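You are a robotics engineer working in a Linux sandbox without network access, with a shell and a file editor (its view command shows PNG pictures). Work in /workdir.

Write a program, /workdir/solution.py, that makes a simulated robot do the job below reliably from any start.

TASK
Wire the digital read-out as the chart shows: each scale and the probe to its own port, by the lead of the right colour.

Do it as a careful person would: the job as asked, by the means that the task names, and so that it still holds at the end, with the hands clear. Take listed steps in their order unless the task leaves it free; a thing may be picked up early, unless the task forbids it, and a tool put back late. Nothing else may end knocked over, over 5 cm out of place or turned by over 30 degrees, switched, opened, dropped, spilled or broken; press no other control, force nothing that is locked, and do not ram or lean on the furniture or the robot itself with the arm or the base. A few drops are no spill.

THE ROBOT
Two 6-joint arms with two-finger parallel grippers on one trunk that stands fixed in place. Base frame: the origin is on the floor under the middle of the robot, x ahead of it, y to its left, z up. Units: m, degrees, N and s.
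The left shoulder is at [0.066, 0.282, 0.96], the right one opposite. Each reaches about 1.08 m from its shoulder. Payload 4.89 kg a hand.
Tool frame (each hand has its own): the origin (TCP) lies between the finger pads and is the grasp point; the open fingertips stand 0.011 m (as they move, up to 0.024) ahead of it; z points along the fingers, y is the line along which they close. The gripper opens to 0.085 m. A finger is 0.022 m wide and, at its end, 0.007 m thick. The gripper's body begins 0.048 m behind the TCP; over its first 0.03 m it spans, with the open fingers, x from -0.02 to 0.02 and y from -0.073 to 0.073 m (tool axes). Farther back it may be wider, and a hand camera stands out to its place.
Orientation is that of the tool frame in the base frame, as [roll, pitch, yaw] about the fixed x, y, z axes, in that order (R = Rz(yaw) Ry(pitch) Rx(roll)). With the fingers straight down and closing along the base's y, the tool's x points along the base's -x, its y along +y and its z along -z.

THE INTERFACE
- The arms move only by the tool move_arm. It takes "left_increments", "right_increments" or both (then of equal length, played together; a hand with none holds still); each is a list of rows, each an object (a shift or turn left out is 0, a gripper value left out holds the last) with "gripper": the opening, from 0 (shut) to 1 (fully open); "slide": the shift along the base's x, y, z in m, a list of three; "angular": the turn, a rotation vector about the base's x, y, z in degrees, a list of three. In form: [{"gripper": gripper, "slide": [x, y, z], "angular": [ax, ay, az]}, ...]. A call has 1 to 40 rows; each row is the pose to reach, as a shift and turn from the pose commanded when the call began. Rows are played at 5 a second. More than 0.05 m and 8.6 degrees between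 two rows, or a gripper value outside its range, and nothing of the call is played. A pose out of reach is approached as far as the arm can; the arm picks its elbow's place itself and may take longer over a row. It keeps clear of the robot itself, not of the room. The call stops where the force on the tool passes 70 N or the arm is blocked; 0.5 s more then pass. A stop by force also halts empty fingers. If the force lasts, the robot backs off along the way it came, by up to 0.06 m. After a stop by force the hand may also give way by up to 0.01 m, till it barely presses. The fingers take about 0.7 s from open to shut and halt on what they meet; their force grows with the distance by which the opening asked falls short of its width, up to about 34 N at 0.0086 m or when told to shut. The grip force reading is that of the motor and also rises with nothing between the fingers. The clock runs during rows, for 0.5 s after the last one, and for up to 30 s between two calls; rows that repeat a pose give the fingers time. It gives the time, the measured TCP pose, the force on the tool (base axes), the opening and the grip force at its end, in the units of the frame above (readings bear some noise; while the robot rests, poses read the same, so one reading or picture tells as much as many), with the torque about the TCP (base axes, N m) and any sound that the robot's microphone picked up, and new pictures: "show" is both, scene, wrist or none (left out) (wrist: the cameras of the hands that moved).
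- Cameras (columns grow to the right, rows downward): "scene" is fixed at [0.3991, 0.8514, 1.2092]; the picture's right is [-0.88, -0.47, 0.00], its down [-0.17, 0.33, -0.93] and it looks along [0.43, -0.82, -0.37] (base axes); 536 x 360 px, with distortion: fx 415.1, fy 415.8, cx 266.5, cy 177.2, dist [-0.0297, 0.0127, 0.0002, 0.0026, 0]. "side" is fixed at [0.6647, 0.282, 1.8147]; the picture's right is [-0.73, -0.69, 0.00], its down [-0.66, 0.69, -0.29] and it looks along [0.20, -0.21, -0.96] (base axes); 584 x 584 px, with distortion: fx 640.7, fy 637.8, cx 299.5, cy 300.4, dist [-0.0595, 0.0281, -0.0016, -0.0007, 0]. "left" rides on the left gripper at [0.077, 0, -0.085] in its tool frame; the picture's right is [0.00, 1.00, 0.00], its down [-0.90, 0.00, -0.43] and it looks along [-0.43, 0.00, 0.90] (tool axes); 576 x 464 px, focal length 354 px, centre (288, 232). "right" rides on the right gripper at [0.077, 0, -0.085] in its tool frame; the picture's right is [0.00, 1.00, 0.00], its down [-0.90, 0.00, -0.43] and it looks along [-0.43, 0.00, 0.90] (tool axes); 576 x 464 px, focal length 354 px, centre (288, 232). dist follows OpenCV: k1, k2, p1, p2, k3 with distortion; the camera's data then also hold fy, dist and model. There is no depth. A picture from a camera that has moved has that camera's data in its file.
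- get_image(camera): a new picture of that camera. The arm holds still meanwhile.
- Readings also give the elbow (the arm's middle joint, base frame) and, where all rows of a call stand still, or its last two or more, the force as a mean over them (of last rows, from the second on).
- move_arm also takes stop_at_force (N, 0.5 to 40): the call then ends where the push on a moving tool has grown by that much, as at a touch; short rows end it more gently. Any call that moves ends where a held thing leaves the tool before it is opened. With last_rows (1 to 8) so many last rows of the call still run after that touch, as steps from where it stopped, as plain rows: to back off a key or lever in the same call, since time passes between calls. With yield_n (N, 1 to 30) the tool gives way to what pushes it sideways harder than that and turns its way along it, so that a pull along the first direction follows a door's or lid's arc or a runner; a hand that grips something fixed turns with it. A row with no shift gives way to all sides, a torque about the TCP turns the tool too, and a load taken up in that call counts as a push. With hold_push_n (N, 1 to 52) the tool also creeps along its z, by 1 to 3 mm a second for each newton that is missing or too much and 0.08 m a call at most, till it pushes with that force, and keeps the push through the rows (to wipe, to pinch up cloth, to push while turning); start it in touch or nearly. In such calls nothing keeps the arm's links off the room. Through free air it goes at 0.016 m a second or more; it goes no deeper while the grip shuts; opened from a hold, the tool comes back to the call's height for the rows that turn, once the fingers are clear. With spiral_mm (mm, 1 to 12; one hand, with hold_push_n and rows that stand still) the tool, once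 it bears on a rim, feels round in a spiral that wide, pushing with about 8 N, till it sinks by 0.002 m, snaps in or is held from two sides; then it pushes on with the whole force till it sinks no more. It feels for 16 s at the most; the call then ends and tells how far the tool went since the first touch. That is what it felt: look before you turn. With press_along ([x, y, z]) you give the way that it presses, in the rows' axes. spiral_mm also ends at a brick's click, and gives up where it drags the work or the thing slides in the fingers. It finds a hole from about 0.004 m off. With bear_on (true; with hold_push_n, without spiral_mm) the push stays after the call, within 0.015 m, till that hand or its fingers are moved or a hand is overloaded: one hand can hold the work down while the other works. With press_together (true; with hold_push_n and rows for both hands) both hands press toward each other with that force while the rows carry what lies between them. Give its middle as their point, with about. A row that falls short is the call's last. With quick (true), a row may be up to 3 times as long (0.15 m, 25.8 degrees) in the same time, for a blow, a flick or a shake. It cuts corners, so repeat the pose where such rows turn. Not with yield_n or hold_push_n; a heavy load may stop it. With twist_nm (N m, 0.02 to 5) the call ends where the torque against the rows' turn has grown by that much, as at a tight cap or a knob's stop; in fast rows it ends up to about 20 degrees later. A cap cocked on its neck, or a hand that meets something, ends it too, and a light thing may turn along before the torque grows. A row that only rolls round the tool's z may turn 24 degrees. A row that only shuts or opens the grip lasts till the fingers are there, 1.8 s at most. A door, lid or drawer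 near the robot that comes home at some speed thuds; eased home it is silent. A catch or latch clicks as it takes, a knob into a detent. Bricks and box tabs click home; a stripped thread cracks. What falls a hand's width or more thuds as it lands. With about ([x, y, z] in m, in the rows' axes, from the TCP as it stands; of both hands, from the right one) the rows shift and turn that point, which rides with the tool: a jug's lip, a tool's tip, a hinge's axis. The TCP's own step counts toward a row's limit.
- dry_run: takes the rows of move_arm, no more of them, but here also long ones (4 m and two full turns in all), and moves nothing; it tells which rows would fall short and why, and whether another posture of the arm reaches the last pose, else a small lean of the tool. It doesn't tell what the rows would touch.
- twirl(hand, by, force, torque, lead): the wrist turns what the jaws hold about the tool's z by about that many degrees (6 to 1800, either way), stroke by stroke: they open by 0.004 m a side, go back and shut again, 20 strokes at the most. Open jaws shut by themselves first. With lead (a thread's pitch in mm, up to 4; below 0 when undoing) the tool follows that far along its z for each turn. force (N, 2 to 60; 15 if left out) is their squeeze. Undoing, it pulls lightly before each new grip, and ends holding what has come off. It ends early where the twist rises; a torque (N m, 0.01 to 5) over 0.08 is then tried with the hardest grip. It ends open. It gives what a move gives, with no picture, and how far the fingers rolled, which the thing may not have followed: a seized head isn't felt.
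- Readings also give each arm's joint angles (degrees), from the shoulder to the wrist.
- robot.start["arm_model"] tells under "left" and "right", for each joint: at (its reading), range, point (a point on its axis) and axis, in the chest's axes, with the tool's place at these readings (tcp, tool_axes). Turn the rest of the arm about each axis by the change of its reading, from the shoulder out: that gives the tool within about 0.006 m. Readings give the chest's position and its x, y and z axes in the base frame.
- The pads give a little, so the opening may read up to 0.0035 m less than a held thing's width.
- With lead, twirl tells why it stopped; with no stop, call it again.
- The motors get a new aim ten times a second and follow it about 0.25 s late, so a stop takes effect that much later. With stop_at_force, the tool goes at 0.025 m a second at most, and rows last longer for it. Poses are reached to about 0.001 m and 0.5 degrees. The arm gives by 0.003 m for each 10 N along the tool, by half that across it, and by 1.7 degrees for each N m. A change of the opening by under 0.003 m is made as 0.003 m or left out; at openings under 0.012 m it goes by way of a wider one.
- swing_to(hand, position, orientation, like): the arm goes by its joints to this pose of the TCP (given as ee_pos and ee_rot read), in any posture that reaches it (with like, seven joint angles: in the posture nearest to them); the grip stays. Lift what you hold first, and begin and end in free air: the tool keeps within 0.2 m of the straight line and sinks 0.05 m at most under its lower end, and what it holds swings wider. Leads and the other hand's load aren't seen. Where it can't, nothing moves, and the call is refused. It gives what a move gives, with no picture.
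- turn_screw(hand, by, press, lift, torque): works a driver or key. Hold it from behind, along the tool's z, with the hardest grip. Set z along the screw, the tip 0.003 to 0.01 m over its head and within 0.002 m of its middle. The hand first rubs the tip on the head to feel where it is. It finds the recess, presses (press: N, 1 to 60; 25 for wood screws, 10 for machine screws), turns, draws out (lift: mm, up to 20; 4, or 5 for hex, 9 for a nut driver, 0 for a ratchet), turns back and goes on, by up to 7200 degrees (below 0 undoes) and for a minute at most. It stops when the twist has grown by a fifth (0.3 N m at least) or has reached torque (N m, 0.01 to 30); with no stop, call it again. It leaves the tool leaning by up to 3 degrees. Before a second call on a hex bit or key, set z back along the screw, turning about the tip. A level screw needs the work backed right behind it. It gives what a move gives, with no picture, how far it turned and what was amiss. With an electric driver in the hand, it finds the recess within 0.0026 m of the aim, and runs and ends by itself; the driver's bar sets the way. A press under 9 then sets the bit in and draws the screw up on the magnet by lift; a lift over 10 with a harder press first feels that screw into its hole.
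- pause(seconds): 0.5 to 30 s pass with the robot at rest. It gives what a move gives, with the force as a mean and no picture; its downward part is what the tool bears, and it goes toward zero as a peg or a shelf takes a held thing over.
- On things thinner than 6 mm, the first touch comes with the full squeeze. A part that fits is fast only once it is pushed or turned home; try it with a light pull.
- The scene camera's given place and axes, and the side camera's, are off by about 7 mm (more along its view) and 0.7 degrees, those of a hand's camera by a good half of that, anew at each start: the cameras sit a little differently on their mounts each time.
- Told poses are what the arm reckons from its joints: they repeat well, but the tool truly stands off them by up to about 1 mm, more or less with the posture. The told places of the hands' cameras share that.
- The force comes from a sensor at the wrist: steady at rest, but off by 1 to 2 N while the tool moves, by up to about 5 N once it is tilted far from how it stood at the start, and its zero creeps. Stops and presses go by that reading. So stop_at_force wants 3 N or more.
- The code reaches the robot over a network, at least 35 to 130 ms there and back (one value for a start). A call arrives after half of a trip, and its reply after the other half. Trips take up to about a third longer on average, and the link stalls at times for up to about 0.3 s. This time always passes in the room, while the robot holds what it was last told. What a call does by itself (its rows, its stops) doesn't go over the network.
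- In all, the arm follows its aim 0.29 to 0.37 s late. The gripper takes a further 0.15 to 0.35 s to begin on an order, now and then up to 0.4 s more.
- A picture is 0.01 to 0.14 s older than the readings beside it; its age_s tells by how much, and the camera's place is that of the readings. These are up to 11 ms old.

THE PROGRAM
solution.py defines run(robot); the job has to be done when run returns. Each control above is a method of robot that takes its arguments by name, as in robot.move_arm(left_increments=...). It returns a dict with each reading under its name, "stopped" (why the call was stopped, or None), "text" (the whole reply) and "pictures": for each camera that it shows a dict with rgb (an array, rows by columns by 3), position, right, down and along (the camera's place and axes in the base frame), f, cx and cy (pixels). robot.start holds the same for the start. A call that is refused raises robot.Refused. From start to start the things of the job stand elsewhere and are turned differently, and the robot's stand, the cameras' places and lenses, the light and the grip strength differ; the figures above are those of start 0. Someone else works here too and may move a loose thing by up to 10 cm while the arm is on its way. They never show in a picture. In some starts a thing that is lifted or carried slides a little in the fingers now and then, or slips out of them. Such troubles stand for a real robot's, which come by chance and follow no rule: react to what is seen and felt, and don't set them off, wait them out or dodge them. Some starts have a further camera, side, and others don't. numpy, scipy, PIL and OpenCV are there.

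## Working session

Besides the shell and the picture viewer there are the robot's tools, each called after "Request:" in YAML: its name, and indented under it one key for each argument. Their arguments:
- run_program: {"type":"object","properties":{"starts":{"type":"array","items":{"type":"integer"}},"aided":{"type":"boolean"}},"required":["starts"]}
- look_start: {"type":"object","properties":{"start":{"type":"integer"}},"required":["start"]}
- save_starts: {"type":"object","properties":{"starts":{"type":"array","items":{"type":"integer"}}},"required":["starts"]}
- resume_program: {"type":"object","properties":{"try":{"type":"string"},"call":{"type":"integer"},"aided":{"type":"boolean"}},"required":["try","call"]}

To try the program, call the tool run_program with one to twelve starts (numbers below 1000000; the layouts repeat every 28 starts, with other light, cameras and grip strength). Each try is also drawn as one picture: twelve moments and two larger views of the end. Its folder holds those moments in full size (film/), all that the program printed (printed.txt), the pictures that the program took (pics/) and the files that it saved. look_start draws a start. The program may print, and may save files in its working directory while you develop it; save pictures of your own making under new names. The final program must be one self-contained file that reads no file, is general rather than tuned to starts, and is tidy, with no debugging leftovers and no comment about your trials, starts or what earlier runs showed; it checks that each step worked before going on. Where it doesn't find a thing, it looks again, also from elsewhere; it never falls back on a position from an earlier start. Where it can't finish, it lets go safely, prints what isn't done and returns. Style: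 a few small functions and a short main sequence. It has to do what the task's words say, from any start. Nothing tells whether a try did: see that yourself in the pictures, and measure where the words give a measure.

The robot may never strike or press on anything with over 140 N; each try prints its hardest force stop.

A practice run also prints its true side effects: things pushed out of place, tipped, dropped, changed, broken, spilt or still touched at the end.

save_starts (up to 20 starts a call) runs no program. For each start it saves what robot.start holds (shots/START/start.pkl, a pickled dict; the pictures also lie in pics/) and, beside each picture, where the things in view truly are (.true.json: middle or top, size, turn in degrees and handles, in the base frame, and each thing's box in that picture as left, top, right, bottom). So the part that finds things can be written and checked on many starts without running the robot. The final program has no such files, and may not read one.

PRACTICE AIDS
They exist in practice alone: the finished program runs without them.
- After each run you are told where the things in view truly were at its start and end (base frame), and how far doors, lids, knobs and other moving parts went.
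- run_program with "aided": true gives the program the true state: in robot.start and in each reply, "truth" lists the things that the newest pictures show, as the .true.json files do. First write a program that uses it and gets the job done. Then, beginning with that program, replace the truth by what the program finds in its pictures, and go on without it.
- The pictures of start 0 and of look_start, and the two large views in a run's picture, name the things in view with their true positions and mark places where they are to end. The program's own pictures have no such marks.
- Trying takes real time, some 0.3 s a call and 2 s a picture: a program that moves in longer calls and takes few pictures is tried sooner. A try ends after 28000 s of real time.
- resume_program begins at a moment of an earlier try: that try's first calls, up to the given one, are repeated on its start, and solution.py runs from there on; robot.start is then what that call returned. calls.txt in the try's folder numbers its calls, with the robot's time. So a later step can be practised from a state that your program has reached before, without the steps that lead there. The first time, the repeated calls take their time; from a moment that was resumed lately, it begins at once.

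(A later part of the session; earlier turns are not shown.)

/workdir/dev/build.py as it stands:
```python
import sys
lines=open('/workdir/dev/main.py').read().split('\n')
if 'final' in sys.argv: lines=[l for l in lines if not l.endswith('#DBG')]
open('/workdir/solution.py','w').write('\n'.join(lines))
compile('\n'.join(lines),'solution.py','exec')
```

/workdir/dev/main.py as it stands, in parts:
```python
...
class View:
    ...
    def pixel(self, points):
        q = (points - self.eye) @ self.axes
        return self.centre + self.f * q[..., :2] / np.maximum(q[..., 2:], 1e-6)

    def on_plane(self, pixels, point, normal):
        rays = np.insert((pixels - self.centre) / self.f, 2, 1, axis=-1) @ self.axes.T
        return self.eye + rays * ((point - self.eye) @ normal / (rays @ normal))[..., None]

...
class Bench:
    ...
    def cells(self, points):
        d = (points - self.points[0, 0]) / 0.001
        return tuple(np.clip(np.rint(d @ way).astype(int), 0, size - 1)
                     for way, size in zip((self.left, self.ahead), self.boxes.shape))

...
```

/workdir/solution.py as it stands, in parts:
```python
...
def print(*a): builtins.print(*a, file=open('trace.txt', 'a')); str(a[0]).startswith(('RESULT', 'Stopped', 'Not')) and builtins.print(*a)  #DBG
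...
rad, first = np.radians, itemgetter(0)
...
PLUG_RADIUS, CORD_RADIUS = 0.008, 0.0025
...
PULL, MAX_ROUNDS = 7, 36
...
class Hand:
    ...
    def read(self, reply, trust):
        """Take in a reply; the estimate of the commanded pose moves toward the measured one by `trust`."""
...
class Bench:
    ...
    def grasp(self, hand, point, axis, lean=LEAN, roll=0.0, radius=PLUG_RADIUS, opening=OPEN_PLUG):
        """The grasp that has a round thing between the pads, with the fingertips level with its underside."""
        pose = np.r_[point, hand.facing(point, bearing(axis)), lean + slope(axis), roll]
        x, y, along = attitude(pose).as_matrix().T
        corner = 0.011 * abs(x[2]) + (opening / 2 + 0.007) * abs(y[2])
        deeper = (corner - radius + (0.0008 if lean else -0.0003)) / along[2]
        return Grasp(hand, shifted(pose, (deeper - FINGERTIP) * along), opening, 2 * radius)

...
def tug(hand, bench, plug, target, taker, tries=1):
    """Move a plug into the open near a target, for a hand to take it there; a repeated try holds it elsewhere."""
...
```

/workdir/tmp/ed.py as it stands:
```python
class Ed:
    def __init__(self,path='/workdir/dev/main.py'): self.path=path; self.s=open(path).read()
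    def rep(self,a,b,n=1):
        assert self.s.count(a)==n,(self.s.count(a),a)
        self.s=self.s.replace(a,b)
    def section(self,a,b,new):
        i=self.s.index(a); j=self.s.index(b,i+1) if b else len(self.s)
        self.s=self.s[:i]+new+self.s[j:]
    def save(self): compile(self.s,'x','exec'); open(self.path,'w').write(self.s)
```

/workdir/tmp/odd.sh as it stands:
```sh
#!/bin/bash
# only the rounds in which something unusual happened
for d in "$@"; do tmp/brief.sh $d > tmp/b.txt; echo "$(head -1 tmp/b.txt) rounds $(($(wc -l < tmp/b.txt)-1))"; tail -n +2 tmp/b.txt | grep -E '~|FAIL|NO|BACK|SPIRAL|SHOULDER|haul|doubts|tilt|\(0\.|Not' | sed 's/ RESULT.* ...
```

View /workdir/tmp/a.png

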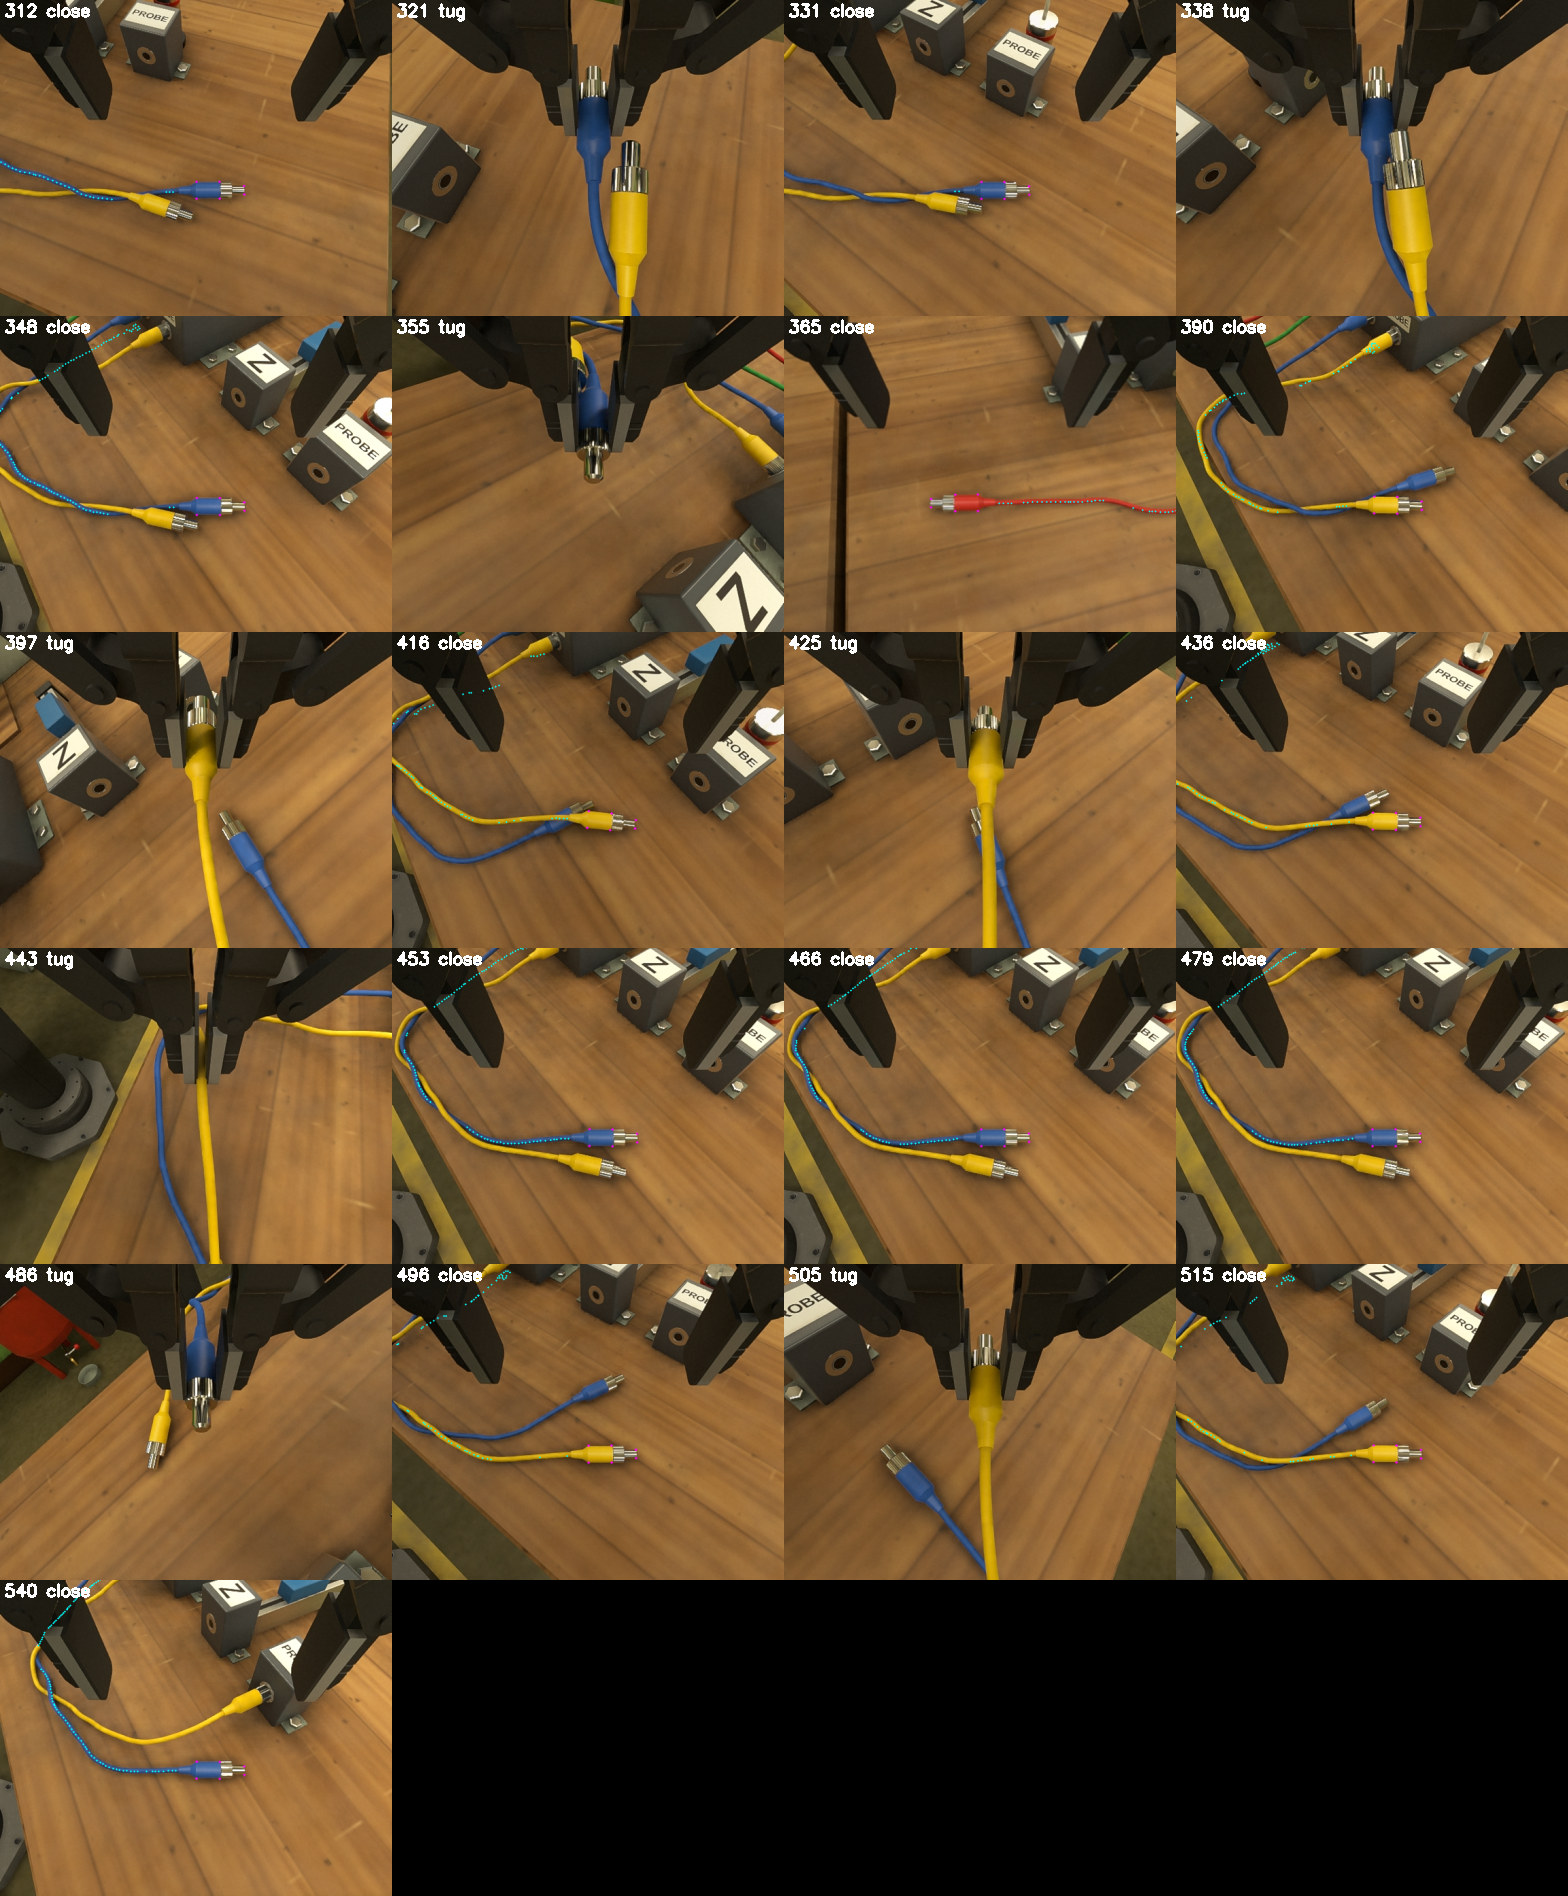

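```bash
cd /workdir; grep -n -E "~|PICK" runs/018_start29/trace.txt | cut -c1-200; head -2 runs/018_start29/trace.txt | cut -c1-300; python tmp/show.py 018_start29 3 0.9 457 470 397 2>&1 | tail -3
```

```text
120:   ~ 398 right [ 0.746 -0.321  0.769 -0.661  0.     0.349] [ 0.747 -0.321  0.777 -0.661 -0.004  0.353] [-0.2, -0.9, 3.7] stopped in row 18 (right hand): the force on the tool changed by as much as
121:   ~ 399 right [ 0.747 -0.321  0.769 -0.661 -0.004  0.353] [ 0.748 -0.321  0.776 -0.662 -0.011  0.356] [-0.9, -0.8, 4.3] stopped in row 3 (right hand): the force on the tool changed by as much as 
130:   ~ 426 right [ 0.757 -0.356  0.769 -0.659  0.     0.   ] [ 0.757 -0.355  0.778 -0.656  0.002  0.   ] [-0.1, -0.2, 1.0] stopped in row 18 (right hand): the force on the tool changed by as much as
131:   ~ 427 right [ 0.757 -0.355  0.769 -0.656  0.002  0.   ] [ 0.757 -0.355  0.778 -0.656  0.002  0.   ] [-0.8, -0.6, 0.6] stopped in row 3 (right hand): the force on the tool changed by as much as 
141:   ~ 456 right [ 0.715 -0.046  0.764  0.765  0.     0.   ] [ 0.715 -0.046  0.769  0.764  0.007 -0.009] [0.4, -0.4, 2.3] stopped in row 12 (right hand): the force on the tool changed by as much as 
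142:   PICK FAILED #457
147:   ~ 469 right [ 0.726 -0.045  0.764  0.234  0.     0.   ] [ 0.727 -0.045  0.768  0.234  0.009  0.   ] [-0.4, -0.8, 2.6] stopped in row 13 (right hand): the force on the tool changed by as much as
148:   PICK FAILED #470
left mount [-0.0033 -0.0021  0.0031 -0.0036  0.0021  0.0069] [4 8 5 3 2 2 0 0] yaw -0.26 842.9 303.9 774.2 | 842.7 193.6 774.2 | 842.4 56.8 774.3 | 842.1 4.8 774.4 | 841.1 -47.2 775.2 | 841.1 -98.8 775.1
right mount [ 0.0017  0.0028  0.0077  0.0021 -0.0033 -0.007 ] [0 0 3 3 3 5 8 5] yaw -0.07 843.4 57.6 774.0 | 843.3 5.5 774.1 | 843.2 -46.5 774.3 | 843.2 -98.5 774.3 | 843.1 -235.7 774.1 | 842.9 -345.6 774.4
3
```

View /workdir/tmp/a.png

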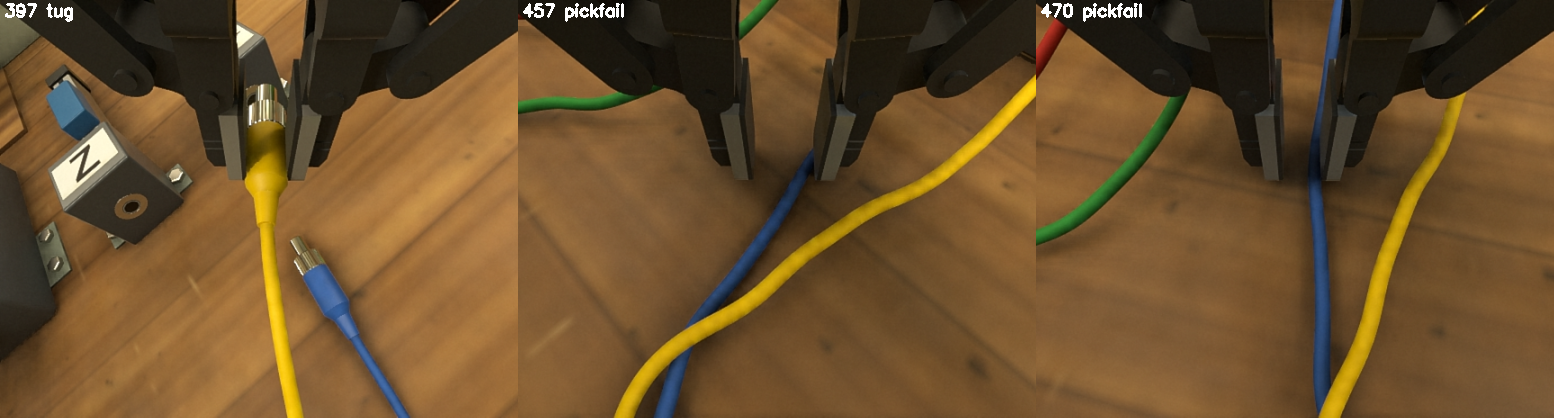

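```bash
cd /workdir; python - <<'E'
import sys; sys.path.insert(0,'/workdir/tmp')
from ed import Ed
e=Ed()
e.rep('''def tug_grasps(hand, bench, plug):
    """The grasps on a plug's body and along its cord that have room for the fingers, the nearest first."""''',
'''def tug_grasps(hand, bench, plug, in_sight=True):
    """The grasps on a plug in sight and along its cord that have room for the fingers, the nearest first."""''')
e.rep("for roll in (0, 10, -10, 20, -20) for d in (0, 0.008, -0.008, 0.016)]","for roll in (0, 10, -10, 20, -20) for d in (0, 0.008, -0.008, 0.016) if in_sight]")
e.rep("def tug(hand, bench, plug, target, taker, tries=1):","def tug(hand, bench, plug, target, taker, tries=1, in_sight=True):")
e.rep("    grasps = tug_grasps(hand, bench, plug)\n    if not grasps:","    grasps = tug_grasps(hand, bench, plug, in_sight)\n    if not grasps:")
e.rep("grasps = [grasp for grasp in tug_grasps(hand, bench, end) if grasp.thickness < PLUG_RADIUS]","grasps = tug_grasps(hand, bench, end, in_sight=False)")
e.rep("(2 * plug.pos + bench.sockets[k]) / 3, taker, tries)","(2 * plug.pos + bench.sockets[k]) / 3, taker, tries, bool(near))")
e.rep("PULL, MAX_ROUNDS = 7, 36","PULL, MAX_ROUNDS = 7, 48")
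e.save()
E
python dev/build.py final; python -m pyflakes solution.py 2>&1 | head; wc -l solution.py; awk 'length>120{print FILENAME": "FNR": "length}' solution.py; grep -n -E "print|open\(|pickle|time\b|DBG" solution.py; python - <<'E'
import ast,re
s=open('/workdir/solution.py').read()
t=ast.parse(s)
names=[]
for n in t.body:
    if isinstance(n,(ast.FunctionDef,ast.ClassDef)):
        names.append(n.name)
        if isinstance(n,ast.ClassDef): names+=[m.name for m in n.body if isinstance(m,ast.FunctionDef)]
    elif isinstance(n,ast.Assign):
        names+=[x.id for tg in n.targets for x in ast.walk(tg) if isinstance(x,ast.Name)]
    elif isinstance(n,(ast.Import,ast.ImportFrom)): names+=[a.asname or a.name for a in n.names]
print([n for n in names if len(re.findall(r'\b'+n+r'\b',s))<2])
print(sorted(((n.end_lineno-n.lineno+1,n.name) for n in ast.walk(t) if isinstance(n,ast.FunctionDef)),reverse=True)[:12], sum(isinstance(n,ast.FunctionDef) for n in ast.walk(t)))
E
```

```text
python3.13: No module named pyflakes
899 solution.py
solution.py: 404: 122
solution.py: 536: 121
892:        print('All four leads are connected as the chart shows.')
895:        print(f'Not finished, {reason}. No plug is home in: {", ".join(missing)}.')
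['run']
[(24, 'plug_in'), (22, 'clear_spot'), (19, 'adjust'), (18, 'survey'), (18, 'spread'), (18, '__init__'), (17, 'work_on'), (17, 'ring_outline'), (17, 'push_home'), (15, 'tug'), (15, 'move'), (15, 'find_sockets')] 92
```

```bash
cd /workdir; python - <<'E'
import sys; sys.path.insert(0,'/workdir/tmp')
from ed import Ed
e=Ed()
e.rep("""    return sorted((fit for fit in found if fit[0] > 0.56 and bench.top[bench.cells(fit[1].pos)]), key=first, reverse=True)""",
"""    found = [(score, plug) for score, plug in found if score > 0.56 and bench.top[bench.cells(plug.pos)]]
    return sorted(found, key=first, reverse=True)""")
e.rep("""    known = [view.on_plane(view.pixel(plug.pos), bench.origin + PLUG_RADIUS * Z, Z) for plug in seated for view in views]""",
"""    known = [view.on_plane(view.pixel(plug.pos), bench.origin + PLUG_RADIUS * Z, Z)
             for plug in seated for view in views]""")
e.save()
E
python dev/build.py; df -h /workdir | tail -1; du -sh runs
```

```text
/dev/vda        252G  3.3G   78G   4% /
1.7G	runs
```

Request:
run_program:
  starts: [31,34,36,37,38,39,40,41,42,43,44,45]

```text
start 31: the program ran to its end; ended at 845 s after 396 calls; force stops 0; side effects: none; picture: runs/019_start31/film.png
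truly, at the start (base frame, m): red lead middle [0.784, 0.132, 0.743]; red plug middle [0.792, 0.391, 0.748], turned 178.0 degrees; red plug middle [0.776, -0.127, 0.748], turned -2.0 degrees; green lead middle [0.662, -0.006, 0.743]; green plug middle [0.669, 0.253, 0.748], turned -1.0 degrees; green plug middle [0.655, -0.264, 0.748], turned 177.0 degrees; blue lead middle [0.816, -0.129, 0.743]; blue plug middle [0.817, 0.13, 0.748], turned 180.0 degrees; blue plug middle [0.814, -0.388, 0.748], turned 0.0 degrees; yellow lead middle [0.722, -0.09, 0.743]; yellow plug middle [0.692, 0.168, 0.748], turned -173.0 degrees; yellow plug middle [0.752, -0.347, 0.748], turned 7.0 degrees
truly, at the end (base frame, m): red lead middle [0.7, 0.181, 0.754]; red plug middle [0.83, 0.305, 0.773], turned -74.0 degrees; red plug middle [0.83, 0.058, 0.774], turned 102.0 degrees; green lead middle [0.693, 0.102, 0.755]; green plug middle [0.83, 0.195, 0.774], turned -88.0 degrees; green plug middle [0.83, 0.006, 0.774], turned 107.0 degrees; blue lead middle [0.694, -0.135, 0.756]; blue plug middle [0.83, -0.046, 0.774], turned -88.0 degrees; blue plug middle [0.83, -0.235, 0.774], turned -96.0 degrees; yellow lead middle [0.7, -0.218, 0.755]; yellow plug middle [0.83, -0.098, 0.774], turned -22.0 degrees; yellow plug middle [0.83, -0.345, 0.774], turned 118.0 degrees
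RESULT t 839.1

start 34: the program ran to its end; ended at 1070 s after 497 calls; force stops 0; side effects: none; picture: runs/019_start34/film.png
truly, at the start (base frame, m): red lead middle [0.765, 0.024, 0.745]; red plug middle [0.732, 0.276, 0.748], turned -4.0 degrees; red plug middle [0.816, -0.227, 0.748], turned -175.0 degrees; green lead middle [0.622, -0.035, 0.743]; green plug middle [0.632, 0.224, 0.748], turned -2.0 degrees; green plug middle [0.612, -0.294, 0.748], turned 177.0 degrees; blue lead middle [0.783, -0.052, 0.747]; blue plug middle [0.801, 0.203, 0.748], turned 170.0 degrees; blue plug middle [0.861, -0.285, 0.75], turned 5.0 degrees; yellow lead middle [0.7, -0.177, 0.744]; yellow plug middle [0.744, 0.072, 0.753], turned -177.0 degrees; yellow plug middle [0.744, -0.427, 0.748], turned 18.0 degrees
truly, at the end (base frame, m): red lead middle [0.7, 0.181, 0.755]; red plug middle [0.83, 0.305, 0.774], turned -76.0 degrees; red plug middle [0.83, 0.058, 0.774], turned 94.0 degrees; green lead middle [0.693, 0.102, 0.755]; green plug middle [0.83, 0.195, 0.774], turned -86.0 degrees; green plug middle [0.83, 0.006, 0.774], turned 143.0 degrees; blue lead middle [0.696, -0.15, 0.76]; blue plug middle [0.83, -0.046, 0.774], turned 90.0 degrees; blue plug middle [0.83, -0.235, 0.774], turned 90.0 degrees; yellow lead middle [0.704, -0.229, 0.762]; yellow plug middle [0.83, -0.098, 0.774], turned 90.0 degrees; yellow plug middle [0.83, -0.345, 0.774], turned 88.0 degrees
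RESULT t 1063.3

start 36: the program ran to its end; ended at 1289 s after 629 calls; force stops 0; side effects: none; picture: runs/019_start36/film.png
truly, at the start (base frame, m): red lead middle [0.754, 0.034, 0.743]; red plug middle [0.751, 0.293, 0.748], turned -180.0 degrees; red plug middle [0.756, -0.225, 0.748], turned 1.0 degrees; green lead middle [0.701, 0.078, 0.744]; green plug middle [0.704, 0.336, 0.748], turned 177.0 degrees; green plug middle [0.687, -0.179, 0.748], turned -14.0 degrees; blue lead middle [0.796, -0.114, 0.743]; blue plug middle [0.802, 0.145, 0.748], turned 179.0 degrees; blue plug middle [0.79, -0.373, 0.748], turned -1.0 degrees; yellow lead middle [0.678, -0.044, 0.743]; yellow plug middle [0.639, 0.207, 0.748], turned -156.0 degrees; yellow plug middle [0.66, -0.301, 0.748], turned -5.0 degrees
truly, at the end (base frame, m): red lead middle [0.7, 0.181, 0.755]; red plug middle [0.83, 0.305, 0.774], turned -84.0 degrees; red plug middle [0.83, 0.058, 0.774], turned 97.0 degrees; green lead middle [0.694, 0.101, 0.755]; green plug middle [0.83, 0.195, 0.774], turned 85.0 degrees; green plug middle [0.83, 0.006, 0.774], turned 96.0 degrees; blue lead middle [0.693, -0.137, 0.754]; blue plug middle [0.83, -0.046, 0.774], turned -71.0 degrees; blue plug middle [0.83, -0.235, 0.774], turned -96.0 degrees; yellow lead middle [0.7, -0.219, 0.756]; yellow plug middle [0.83, -0.098, 0.774], turned -80.0 degrees; yellow plug middle [0.83, -0.345, 0.774], turned 99.0 degrees
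RESULT t 1282.4

start 37: the program ran to its end; ended at 852 s after 395 calls; force stops 0; side effects: none; picture: runs/019_start37/film.png
truly, at the start (base frame, m): red lead middle [0.816, 0.033, 0.743]; red plug middle [0.818, 0.292, 0.748], turned 180.0 degrees; red plug middle [0.814, -0.226, 0.748], turned 0.0 degrees; green lead middle [0.63, 0.007, 0.743]; green plug middle [0.614, 0.266, 0.748], turned 4.0 degrees; green plug middle [0.647, -0.251, 0.748], turned -177.0 degrees; blue lead middle [0.793, -0.042, 0.743]; blue plug middle [0.784, 0.217, 0.748], turned -178.0 degrees; blue plug middle [0.801, -0.301, 0.748], turned 2.0 degrees; yellow lead middle [0.697, -0.146, 0.743]; yellow plug middle [0.692, 0.113, 0.748], turned -179.0 degrees; yellow plug middle [0.703, -0.404, 0.748], turned 1.0 degrees
truly, at the end (base frame, m): red lead middle [0.7, 0.182, 0.755]; red plug middle [0.83, 0.305, 0.774], turned -78.0 degrees; red plug middle [0.83, 0.058, 0.774], turned 118.0 degrees; green lead middle [0.693, 0.102, 0.755]; green plug middle [0.83, 0.195, 0.774], turned -87.0 degrees; green plug middle [0.83, 0.006, 0.774], turned 124.0 degrees; blue lead middle [0.694, -0.137, 0.755]; blue plug middle [0.83, -0.046, 0.774], turned -82.0 degrees; blue plug middle [0.83, -0.235, 0.774], turned -92.0 degrees; yellow lead middle [0.7, -0.219, 0.756]; yellow plug middle [0.83, -0.098, 0.774], turned -54.0 degrees; yellow plug middle [0.83, -0.345, 0.774], turned -119.0 degrees
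RESULT t 845.3

start 38: the program ran to its end; ended at 878 s after 411 calls; force stops 0; side effects: none; picture: runs/019_start38/film.png
truly, at the start (base frame, m): red lead middle [0.766, 0.125, 0.744]; red plug middle [0.785, 0.383, 0.748], turned -7.0 degrees; red plug middle [0.734, -0.131, 0.748], turned 167.0 degrees; green lead middle [0.673, 0.109, 0.743]; green plug middle [0.682, 0.368, 0.748], turned -2.0 degrees; green plug middle [0.664, -0.15, 0.748], turned 177.0 degrees; blue lead middle [0.76, -0.064, 0.745]; blue plug middle [0.819, 0.182, 0.748], turned -26.0 degrees; blue plug middle [0.757, -0.321, 0.748], turned 179.0 degrees; yellow lead middle [0.708, -0.028, 0.743]; yellow plug middle [0.721, 0.231, 0.748], turned 177.0 degrees; yellow plug middle [0.695, -0.286, 0.748], turned -3.0 degrees
truly, at the end (base frame, m): red lead middle [0.7, 0.231, 0.755]; red plug middle [0.83, 0.355, 0.774], turned -80.0 degrees; red plug middle [0.83, 0.108, 0.774], turned 128.0 degrees; green lead middle [0.693, 0.152, 0.755]; green plug middle [0.83, 0.245, 0.774], turned -76.0 degrees; green plug middle [0.83, 0.056, 0.774], turned 101.0 degrees; blue lead middle [0.694, -0.085, 0.754]; blue plug middle [0.83, 0.004, 0.774], turned -39.0 degrees; blue plug middle [0.83, -0.185, 0.774], turned -93.0 degrees; yellow lead middle [0.7, -0.173, 0.756]; yellow plug middle [0.83, -0.048, 0.774], turned -86.0 degrees; yellow plug middle [0.83, -0.295, 0.774], turned -97.0 degrees
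RESULT t 871.4

start 39: the program ran to its end; ended at 776 s after 363 calls; force stops 0; side effects: none; picture: runs/019_start39/film.png
truly, at the start (base frame, m): red lead middle [0.744, 0.147, 0.743]; red plug middle [0.745, 0.406, 0.748], turned 180.0 degrees; red plug middle [0.743, -0.112, 0.748], turned 0.0 degrees; green lead middle [0.652, 0.194, 0.743]; green plug middle [0.689, 0.451, 0.748], turned -8.0 degrees; green plug middle [0.615, -0.062, 0.748], turned 171.0 degrees; blue lead middle [0.802, 0.1, 0.743]; blue plug middle [0.792, 0.359, 0.748], turned -178.0 degrees; blue plug middle [0.812, -0.158, 0.748], turned 2.0 degrees; yellow lead middle [0.711, 0.044, 0.743]; yellow plug middle [0.733, 0.302, 0.748], turned 175.0 degrees; yellow plug middle [0.688, -0.214, 0.748], turned -5.0 degrees
truly, at the end (base frame, m): red lead middle [0.7, 0.281, 0.755]; red plug middle [0.83, 0.405, 0.774], turned -82.0 degrees; red plug middle [0.83, 0.158, 0.774], turned 133.0 degrees; green lead middle [0.693, 0.201, 0.754]; green plug middle [0.83, 0.295, 0.773], turned -77.0 degrees; green plug middle [0.83, 0.106, 0.774], turned 103.0 degrees; blue lead middle [0.693, -0.037, 0.754]; blue plug middle [0.83, 0.054, 0.774], turned -79.0 degrees; blue plug middle [0.83, -0.135, 0.774], turned -95.0 degrees; yellow lead middle [0.7, -0.121, 0.756]; yellow plug middle [0.83, 0.002, 0.774], turned -85.0 degrees; yellow plug middle [0.83, -0.245, 0.774], turned 90.0 degrees
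RESULT t 769.9

start 40: the program ran to its end; ended at 913 s after 419 calls; force stops 0; side effects: none; picture: runs/019_start40/film.png
truly, at the start (base frame, m): red lead middle [0.753, -0.102, 0.75]; red plug middle [0.739, 0.157, 0.748], turned -1.0 degrees; red plug middle [0.746, -0.359, 0.748], turned 173.0 degrees; green lead middle [0.652, -0.133, 0.743]; green plug middle [0.652, 0.126, 0.748], turned 0.0 degrees; green plug middle [0.652, -0.392, 0.748], turned 179.0 degrees; blue lead middle [0.788, -0.231, 0.744]; blue plug middle [0.812, 0.026, 0.748], turned 167.0 degrees; blue plug middle [0.785, -0.49, 0.748], turned -1.0 degrees; yellow lead middle [0.782, -0.052, 0.745]; yellow plug middle [0.801, 0.204, 0.748], turned 2.0 degrees; yellow plug middle [0.708, -0.297, 0.748], turned 159.0 degrees
truly, at the end (base frame, m): red lead middle [0.7, 0.081, 0.755]; red plug middle [0.83, 0.205, 0.774], turned -75.0 degrees; red plug middle [0.83, -0.042, 0.774], turned 114.0 degrees; green lead middle [0.694, 0.002, 0.756]; green plug middle [0.83, 0.095, 0.774], turned -83.0 degrees; green plug middle [0.83, -0.094, 0.774], turned 95.0 degrees; blue lead middle [0.694, -0.235, 0.756]; blue plug middle [0.83, -0.146, 0.774], turned -68.0 degrees; blue plug middle [0.83, -0.335, 0.774], turned -91.0 degrees; yellow lead middle [0.7, -0.319, 0.755]; yellow plug middle [0.83, -0.198, 0.774], turned -75.0 degrees; yellow plug middle [0.83, -0.445, 0.774], turned -94.0 degrees
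RESULT t 906.2

start 41: the program ran to its end; ended at 993 s after 457 calls; force stops 0; side effects: none; picture: runs/019_start41/film.png
truly, at the start (base frame, m): red lead middle [0.772, -0.033, 0.744]; red plug middle [0.878, 0.193, 0.748], turned -43.0 degrees; red plug middle [0.751, -0.288, 0.748], turned -179.0 degrees; green lead middle [0.73, 0.171, 0.743]; green plug middle [0.794, 0.421, 0.748], turned -12.0 degrees; green plug middle [0.637, -0.069, 0.748], turned -158.0 degrees; blue lead middle [0.798, -0.03, 0.743]; blue plug middle [0.78, 0.228, 0.748], turned -176.0 degrees; blue plug middle [0.816, -0.289, 0.748], turned 4.0 degrees; yellow lead middle [0.673, -0.056, 0.743]; yellow plug middle [0.647, 0.201, 0.748], turned -174.0 degrees; yellow plug middle [0.7, -0.314, 0.748], turned 6.0 degrees
truly, at the end (base frame, m): red lead middle [0.7, 0.225, 0.755]; red plug middle [0.83, 0.355, 0.774], turned -33.0 degrees; red plug middle [0.83, 0.108, 0.774], turned 98.0 degrees; green lead middle [0.702, 0.174, 0.756]; green plug middle [0.83, 0.245, 0.774], turned -87.0 degrees; green plug middle [0.83, 0.056, 0.774], turned 101.0 degrees; blue lead middle [0.694, -0.087, 0.755]; blue plug middle [0.83, 0.004, 0.774], turned -81.0 degrees; blue plug middle [0.83, -0.185, 0.774], turned -92.0 degrees; yellow lead middle [0.7, -0.17, 0.756]; yellow plug middle [0.83, -0.048, 0.774], turned -83.0 degrees; yellow plug middle [0.83, -0.295, 0.774], turned 167.0 degrees
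RESULT t 987.0

start 42: the program ran to its end; ended at 926 s after 430 calls; force stops 0; side effects: none; picture: runs/019_start42/film.png
truly, at the start (base frame, m): red lead middle [0.749, 0.085, 0.743]; red plug middle [0.752, 0.344, 0.748], turned 179.0 degrees; red plug middle [0.745, -0.173, 0.748], turned -1.0 degrees; green lead middle [0.65, 0.095, 0.743]; green plug middle [0.63, 0.353, 0.748], turned 4.0 degrees; green plug middle [0.669, -0.164, 0.748], turned -177.0 degrees; blue lead middle [0.806, 0.038, 0.743]; blue plug middle [0.793, 0.297, 0.748], turned -178.0 degrees; blue plug middle [0.817, -0.221, 0.748], turned 173.0 degrees; yellow lead middle [0.772, -0.112, 0.744]; yellow plug middle [0.684, 0.13, 0.748], turned 26.0 degrees; yellow plug middle [0.807, -0.366, 0.748], turned -179.0 degrees
truly, at the end (base frame, m): red lead middle [0.7, 0.181, 0.755]; red plug middle [0.83, 0.305, 0.774], turned -74.0 degrees; red plug middle [0.83, 0.058, 0.774], turned 96.0 degrees; green lead middle [0.693, 0.101, 0.755]; green plug middle [0.83, 0.195, 0.774], turned -84.0 degrees; green plug middle [0.83, 0.006, 0.774], turned 105.0 degrees; blue lead middle [0.693, -0.135, 0.756]; blue plug middle [0.829, -0.046, 0.773], turned -81.0 degrees; blue plug middle [0.83, -0.235, 0.774], turned -92.0 degrees; yellow lead middle [0.7, -0.219, 0.755]; yellow plug middle [0.83, -0.098, 0.774], turned -84.0 degrees; yellow plug middle [0.83, -0.345, 0.774], turned -96.0 degrees
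RESULT t 919.8

start 43: the program ran to its end; ended at 908 s after 420 calls; force stops 0; side effects: none; picture: runs/019_start43/film.png
truly, at the start (base frame, m): red lead middle [0.751, -0.026, 0.743]; red plug middle [0.751, 0.233, 0.748], turned -179.0 degrees; red plug middle [0.735, -0.284, 0.748], turned -1.0 degrees; green lead middle [0.715, 0.026, 0.75]; green plug middle [0.815, 0.264, 0.748], turned 159.0 degrees; green plug middle [0.676, -0.225, 0.748], turned 3.0 degrees; blue lead middle [0.777, -0.168, 0.743]; blue plug middle [0.776, 0.091, 0.748], turned -180.0 degrees; blue plug middle [0.778, -0.427, 0.748], turned 1.0 degrees; yellow lead middle [0.685, -0.15, 0.743]; yellow plug middle [0.698, 0.108, 0.748], turned 177.0 degrees; yellow plug middle [0.671, -0.408, 0.748], turned -4.0 degrees
truly, at the end (base frame, m): red lead middle [0.7, 0.131, 0.755]; red plug middle [0.83, 0.255, 0.774], turned -79.0 degrees; red plug middle [0.83, 0.008, 0.774], turned 94.0 degrees; green lead middle [0.693, 0.052, 0.755]; green plug middle [0.83, 0.145, 0.774], turned -74.0 degrees; green plug middle [0.83, -0.044, 0.774], turned 112.0 degrees; blue lead middle [0.693, -0.187, 0.754]; blue plug middle [0.83, -0.096, 0.774], turned -72.0 degrees; blue plug middle [0.83, -0.285, 0.774], turned -91.0 degrees; yellow lead middle [0.7, -0.269, 0.756]; yellow plug middle [0.83, -0.148, 0.774], turned -77.0 degrees; yellow plug middle [0.83, -0.395, 0.774], turned -92.0 degrees
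RESULT t 901.6

start 44: the program ran to its end; ended at 868 s after 402 calls; force stops 0; side effects: none; picture: runs/019_start44/film.png
truly, at the start (base frame, m): red lead middle [0.756, 0.118, 0.743]; red plug middle [0.779, 0.376, 0.748], turned 175.0 degrees; red plug middle [0.734, -0.14, 0.748], turned -5.0 degrees; green lead middle [0.646, 0.053, 0.744]; green plug middle [0.621, 0.311, 0.748], turned 6.0 degrees; green plug middle [0.692, -0.2, 0.748], turned -72.0 degrees; blue lead middle [0.779, -0.007, 0.743]; blue plug middle [0.796, 0.251, 0.748], turned 176.0 degrees; blue plug middle [0.762, -0.266, 0.748], turned -4.0 degrees; yellow lead middle [0.677, -0.027, 0.743]; yellow plug middle [0.69, 0.232, 0.748], turned 177.0 degrees; yellow plug middle [0.663, -0.286, 0.748], turned -2.0 degrees
truly, at the end (base frame, m): red lead middle [0.7, 0.232, 0.755]; red plug middle [0.83, 0.355, 0.774], turned -77.0 degrees; red plug middle [0.83, 0.108, 0.774], turned 92.0 degrees; green lead middle [0.695, 0.146, 0.76]; green plug middle [0.83, 0.245, 0.774], turned 90.0 degrees; green plug middle [0.83, 0.056, 0.774], turned 89.0 degrees; blue lead middle [0.693, -0.087, 0.755]; blue plug middle [0.83, 0.004, 0.774], turned -85.0 degrees; blue plug middle [0.83, -0.185, 0.774], turned -91.0 degrees; yellow lead middle [0.7, -0.17, 0.756]; yellow plug middle [0.83, -0.048, 0.774], turned -84.0 degrees; yellow plug middle [0.83, -0.295, 0.774], turned -112.0 degrees
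RESULT t 861.2

start 45: the program ran to its end; ended at 974 s after 443 calls; force stops 0; side effects: none; picture: runs/019_start45/film.png
truly, at the start (base frame, m): red lead middle [0.779, 0.07, 0.743]; red plug middle [0.807, 0.328, 0.748], turned 174.0 degrees; red plug middle [0.751, -0.187, 0.748], turned -6.0 degrees; green lead middle [0.636, -0.02, 0.743]; green plug middle [0.647, 0.239, 0.748], turned -2.0 degrees; green plug middle [0.625, -0.279, 0.748], turned 177.0 degrees; blue lead middle [0.796, -0.128, 0.743]; blue plug middle [0.822, 0.13, 0.748], turned 174.0 degrees; blue plug middle [0.771, -0.385, 0.748], turned -5.0 degrees; yellow lead middle [0.74, -0.016, 0.743]; yellow plug middle [0.779, 0.24, 0.748], turned 171.0 degrees; yellow plug middle [0.703, -0.273, 0.748], turned -8.0 degrees
truly, at the end (base frame, m): red lead middle [0.7, 0.181, 0.755]; red plug middle [0.83, 0.305, 0.774], turned -86.0 degrees; red plug middle [0.83, 0.058, 0.774], turned 96.0 degrees; green lead middle [0.693, 0.102, 0.755]; green plug middle [0.83, 0.195, 0.774], turned -83.0 degrees; green plug middle [0.83, 0.006, 0.774], turned 96.0 degrees; blue lead middle [0.693, -0.135, 0.756]; blue plug middle [0.83, -0.046, 0.774], turned -88.0 degrees; blue plug middle [0.83, -0.235, 0.774], turned -90.0 degrees; yellow lead middle [0.701, -0.218, 0.755]; yellow plug middle [0.83, -0.098, 0.774], turned 88.0 degrees; yellow plug middle [0.83, -0.345, 0.774], turned -144.0 degrees
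RESULT t 967.4
```

```bash
cd /workdir; tmp/brief.sh 019_start42 | cut -c1-200; grep -n -A9 -E "^job.*-> 4" runs/019_start42/trace.txt | tail -12 | cut -c1-160; grep "seat 4" runs/019_start42/trace.txt; tmp/odd.sh $(cd runs; ls -d 019_*); ls runs/019_start42
```

```text
== 019_start42
l g(-212,364,94)>out #69 TUG 0 roll 0 [ 35. 158.] 0.0
l r(-90,355,88)>out #86 TUG 0 roll 0 [-14. 179.] 0.0
r y(-34,-335,-88)>out #103 TUG 7 roll 20 [ -70. -198.] 0.0
r b(-25,-192,-91)>out #120 TUG 32 roll 0 [-139. -343.] 0.0 w3.2
r blue>hold #137
l r(-98,407,92)>out #143 TUG 0 roll 0 [ -6. 126.] 0.0
l red>hold #162
r y(-98,-409,-91)>out #168 TUG 0 roll 0 [ -6. -126.] 0.0
r b(-69,-51,74)>in #187 TUG 0 roll 0 [-108. -29.] 0.0
l r(-116,38,-96)>2 #204 h-0.7 h-0.2 p4.2 p-1.1 s-0.6
r y(-125,-45,95)>5 #229 h-1.5 h-2.0 p0.9 p-2.0! s-0.2
l g(-177,26,-91)>3 #255 h-1.7 h-0.6 p2.0 p-1.2! s-0.7
r b(-177,-73,79)>4 #281 h-1.2 h-2.4 p6.4 p0.3 s1.2
l g(-181,429,87)>1 #306 h-1.2 h-1.8 p2.4 p-1.5! s-0.4
r b(-172,-435,-87)>6 #332 h-1.3 h-1.4 p6.3 p-0.1 s0.3
l r(-110,483,76)>0 #357 h-1.1 h-1.7 p4.4 p-0.7 s0.1
r y(-105,-492,-81)>7 #382 h-0.7 h-1.2 p5.9 p0.6 s0.2 s-0.3 s-0.4 s-0.4 s-0.8 s1.2 s-0.2 s0.1 s0.1 RESULT t 919.8 All four leads are connected as the chart show
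75:job right b(-177,-73,79) -> 4
76-   close #281
77-   refit 0.89 [-0.6 -0.4 -0.5] pitch -3.2 yaw 0.1 #283
78-   gripped 16.0 off [0.1 0.  0. ] [-1.1, 0.4, 0.3] 35.9
79-   in hand 0.94 -1.2 #288
80-   in hand 0.76 -2.4 #292
81-   push 12 short 6.4 [-1.5, -1.0, 0.6] 
82-   push 30 short 0.3 [8.4, -1.4, -2.6] 
83-   seat 4 score 0.86 [1.2 0.5 0. ] #299
84-survey #302 #303 2345 r(-110,484,76) g(-181,429,87) b(-172,-434,-88) y(-105,-492,-82)
   seat 4 score 0.86 [1.2 0.5 0. ] #299
   seat 4 score 0.87 [1.2 0.2 0. ] #419
== 019_start31 rounds 14
== 019_start34 rounds 21
l g(-210,234,87)>out #103 TUG 0 roll 0 [ 35. 301.] 0.0 ~106
r y(-150,-123,89)>5 #204 TUG 8 roll 0 [ 58. -39.] 0.0 w15.2 ~212 ~213 ~215
r b(-192,-421,-102)>6 #314 h-0.9 ~322 BACK
r y(-100,-604,-75)>7 NOT THERE #381
r y(-99,-603,-74)>7 NOT THERE #388 TUG 32 roll 0 [ 7. 94.] 0.0 w3.3
== 019_start36 rounds 14
l g(-152,431,83)>1 #254 h-1.0 h-1.5 p6.6 p1.4 s3.5 SHOULDER [ 5.3018 -0.5213  1.1319] 0.0101 s4.6
r y(-179,-450,-79)>7 #337 h-0.8 h-1.2 p4.3 p-0.7 s-0.2 s-0.1 s4.5 SHOULDER [ 5.0542 -0.2205  1.0319] 0.0085 s4.9 s0.1 s-0.6 s0.4 s0. s0.1 s-0.1 s-0.1 
== 019_start37 rounds 14
== 019_start38 rounds 15
r y(-147,-307,-93)>out #124 TUG 0 roll 0 [ -5. -227.] 0.0 ~127 (7)
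== 019_start39 rounds 12
== 019_start40 rounds 16
== 019_start41 rounds 19
== 019_start42 rounds 17
== 019_start43 rounds 16
r b(-71,-40,83)>in #162 TUG 0 roll 0 [-43. -3.] 0.0 ~165
l g(-179,429,86)>1 #280 h-1.1 ~288 BACK
== 019_start44 rounds 15
l green>hold #137 ~140 w15.2
== 019_start45 rounds 17
l r(-85,42,-86)>2 #179 h-0.8 h-2.0 p16.3 ~192 SPIRAL short 2.9 [-2.9115 -1.7838  1.2101] t:  left_ee_pos: [0.8126, 0.0579, 0.7931] left_ee_rot: [179.9
l g(-187,430,88)>1 #299 h-2.0 h-3.1 p12.4 ~312 SPIRAL short -1.4 [ 1.3712 -2.295   0.7912] t: left_ee_pos: [0.8172, 0.195, 0.7931] left_ee_rot: [-179.
r b(-127,-440,-77)>6 #326 TUG 32 roll 0 [36. 74.] 0.0 ~329 w3.6
r b(-80,-359,-43)>6 #343 h-0.4 h-0.1(0.67#354) p3.8 p-1.3 s-0.3
l r(-112,487,79)>0 #368 h-1.8 h-2.9 p12.3 ~381 SPIRAL short -1.3 [ 1.298  -1.4025  0.8994] t: left_ee_pos: [0.8166, 0.3053, 0.7934] left_ee_rot: [-179
calls.txt
film
film.png
log.pkl
pics
printed.txt
solution.py
trace.txt
```

```bash
cd /workdir; grep -n -A10 -E "^job.*-> 1" runs/019_start36/trace.txt | cut -c1-160; grep -n -E "seat 1|SHOULDER|^job|survey" runs/019_start36/trace.txt | sed -n '22,80p' | cut -c1-140; head -2 runs/019_start36/trace.txt | cut -c1-260
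```

```text
69:job left g(-152,431,83) -> 1
70-   close #254
71-   refit 0.90 [-1.  -0.5  1.2] pitch -3.1 yaw -0.0 #256
72-   gripped 16.0 off [0.3 0.1 0.3] [0.1, 0.3, 1.0] 30.0
73-   in hand 0.87 -1.0 #261
74-   in hand 0.91 -1.5 #265
75-   push 12 short 6.6 [-0.5, 0.0, 0.3] 
76-   push 30 short 1.4 [0.0, 0.0, 1.4] 
77-   seat 1 score 0.91 [ 3.5 -0.   0. ] #272
78-   SHOULDER [ 5.3018 -0.5213  1.1319] 0.0101
79-   seat 1 score 0.89 [ 4.6 -0.1  0. ] #280
--
177:job left g(-37,232,2) -> 1
178-   close #580
179-   refit 0.92 [-0.4  0.5  0.7] pitch 0.3 yaw 0.3 #582
180-   gripped 16.0 off [0.  0.6 0.1] [-0.4, -0.3, -0.1] 30.3
181-   in hand 0.85 -1.9 #587
182-   in hand 0.90 -2.0 #591
183-   push 12 short 5.2 [-0.5, -0.3, -0.7] 
184-   push 30 short -0.9 [-0.6, -0.7, -0.9] NOSTOP
185-   seat 1 score 0.91 [-0.5  0.3  0. ] #599
186-survey #602 #603 01234567 
187-   seat 0 score 0.92 [-0.2  0.6  0. ] #606
78:   SHOULDER [ 5.3018 -0.5213  1.1319] 0.0101
79:   seat 1 score 0.89 [ 4.6 -0.1  0. ] #280
80:survey #283 #284 12345 r(-95,484,77) b(-119,-437,-78) y(-174,-487,-88)
81:job right b(-119,-437,-78) -> 6
90:survey #308 #309 123456 r(-95,485,77) y(-178,-451,-79)
91:job left r(-95,485,77) -> 0
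100:survey #333 #334 0123456 y(-179,-450,-79)
101:job right y(-179,-450,-79) -> 7
110:survey #358 #359 01234567 
112:   seat 1 score 0.91 [ 4.5 -0.1  0. ] #365
113:   SHOULDER [ 5.0542 -0.2205  1.0319] 0.0085
114:   seat 1 score 0.90 [ 4.9 -0.6  0. ] #373
121:survey #394 #395 01234567 
123:   seat 1 score 0.89 [ 5.  -0.4  0. ] #401
124:   SHOULDER [ 5.8101 -0.6201 -0.0681] 0.0101
125:   seat 1 score 0.88 [ 5.7 -1.   0. ] #409
132:survey #430 #431 01234567 
134:   seat 1 score 0.88 [ 5.8 -0.9  0. ] #437
135:   SHOULDER [ 5.6629 -0.7194 -0.2681] 0.0092
136:   seat 1 score 0.89 [ 6.7 -0.7  0. ] #445
143:survey #466 #467 01234567 
145:   seat 1 score 0.89 [ 6.6 -0.5  0. ] #473
146:   SHOULDER [ 6.4378 -0.8187 -0.5681] 0.0088
147:   seat 1 score 0.88 [ 6.7 -0.6  0. ] #481
154:survey #502 #503 01234567 
156:   seat 1 score 0.88 [ 7.  -0.5  0. ] #509
157:   SHOULDER [27.9592 -0.0184  2.8319] 0.0095
158:   seat 1 score 0.86 [ 7.  -1.6  0. ] #518
165:survey #539 #540 01234567 
167:   seat 1 score 0.86 [ 7.2 -1.9  0. ] #546
168:   SHOULDER [29.796  -0.0182 -0.0681] 0.0088
169:   seat 1 score 0.00 [0. 0. 0.] #555
176:survey #576 #577 0234567 g(-37,232,2)
177:job left g(-37,232,2) -> 1
185:   seat 1 score 0.91 [-0.5  0.3  0. ] #599
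186:survey #602 #603 01234567 
188:   seat 1 score 0.91 [-0.5  0.1  0. ] #609
left mount [ 0.0051 -0.0043  0.0004 -0.0096  0.0047  0.0015] [6 8 5 3 3 2 0 0] yaw -0.09 842.8 305.0 774.6 | 842.8 195.1 774.7 | 842.9 58.2 774.4 | 842.5 6.1 774.7 | 842.3 -45.7 774.9 | 842.2 -97.5 775.0
right mount [-0.0026  0.0003  0.0047  0.0036  0.0019 -0.0009] [0 0 3 3 4 5 8 5] yaw 0.03 843.0 57.9 774.4 | 843.1 5.9 774.3 | 843.2 -46.1 774.3 | 843.4 -98.1 774.2 | 843.1 -235.0 774.3 | 843.3 -345.0 774.2
```

```bash
cd /workdir; python tmp/show.py 019_start36 3 0.9 seat1 hand n=255-620 2>&1 | tail -3
```

```text
10
```

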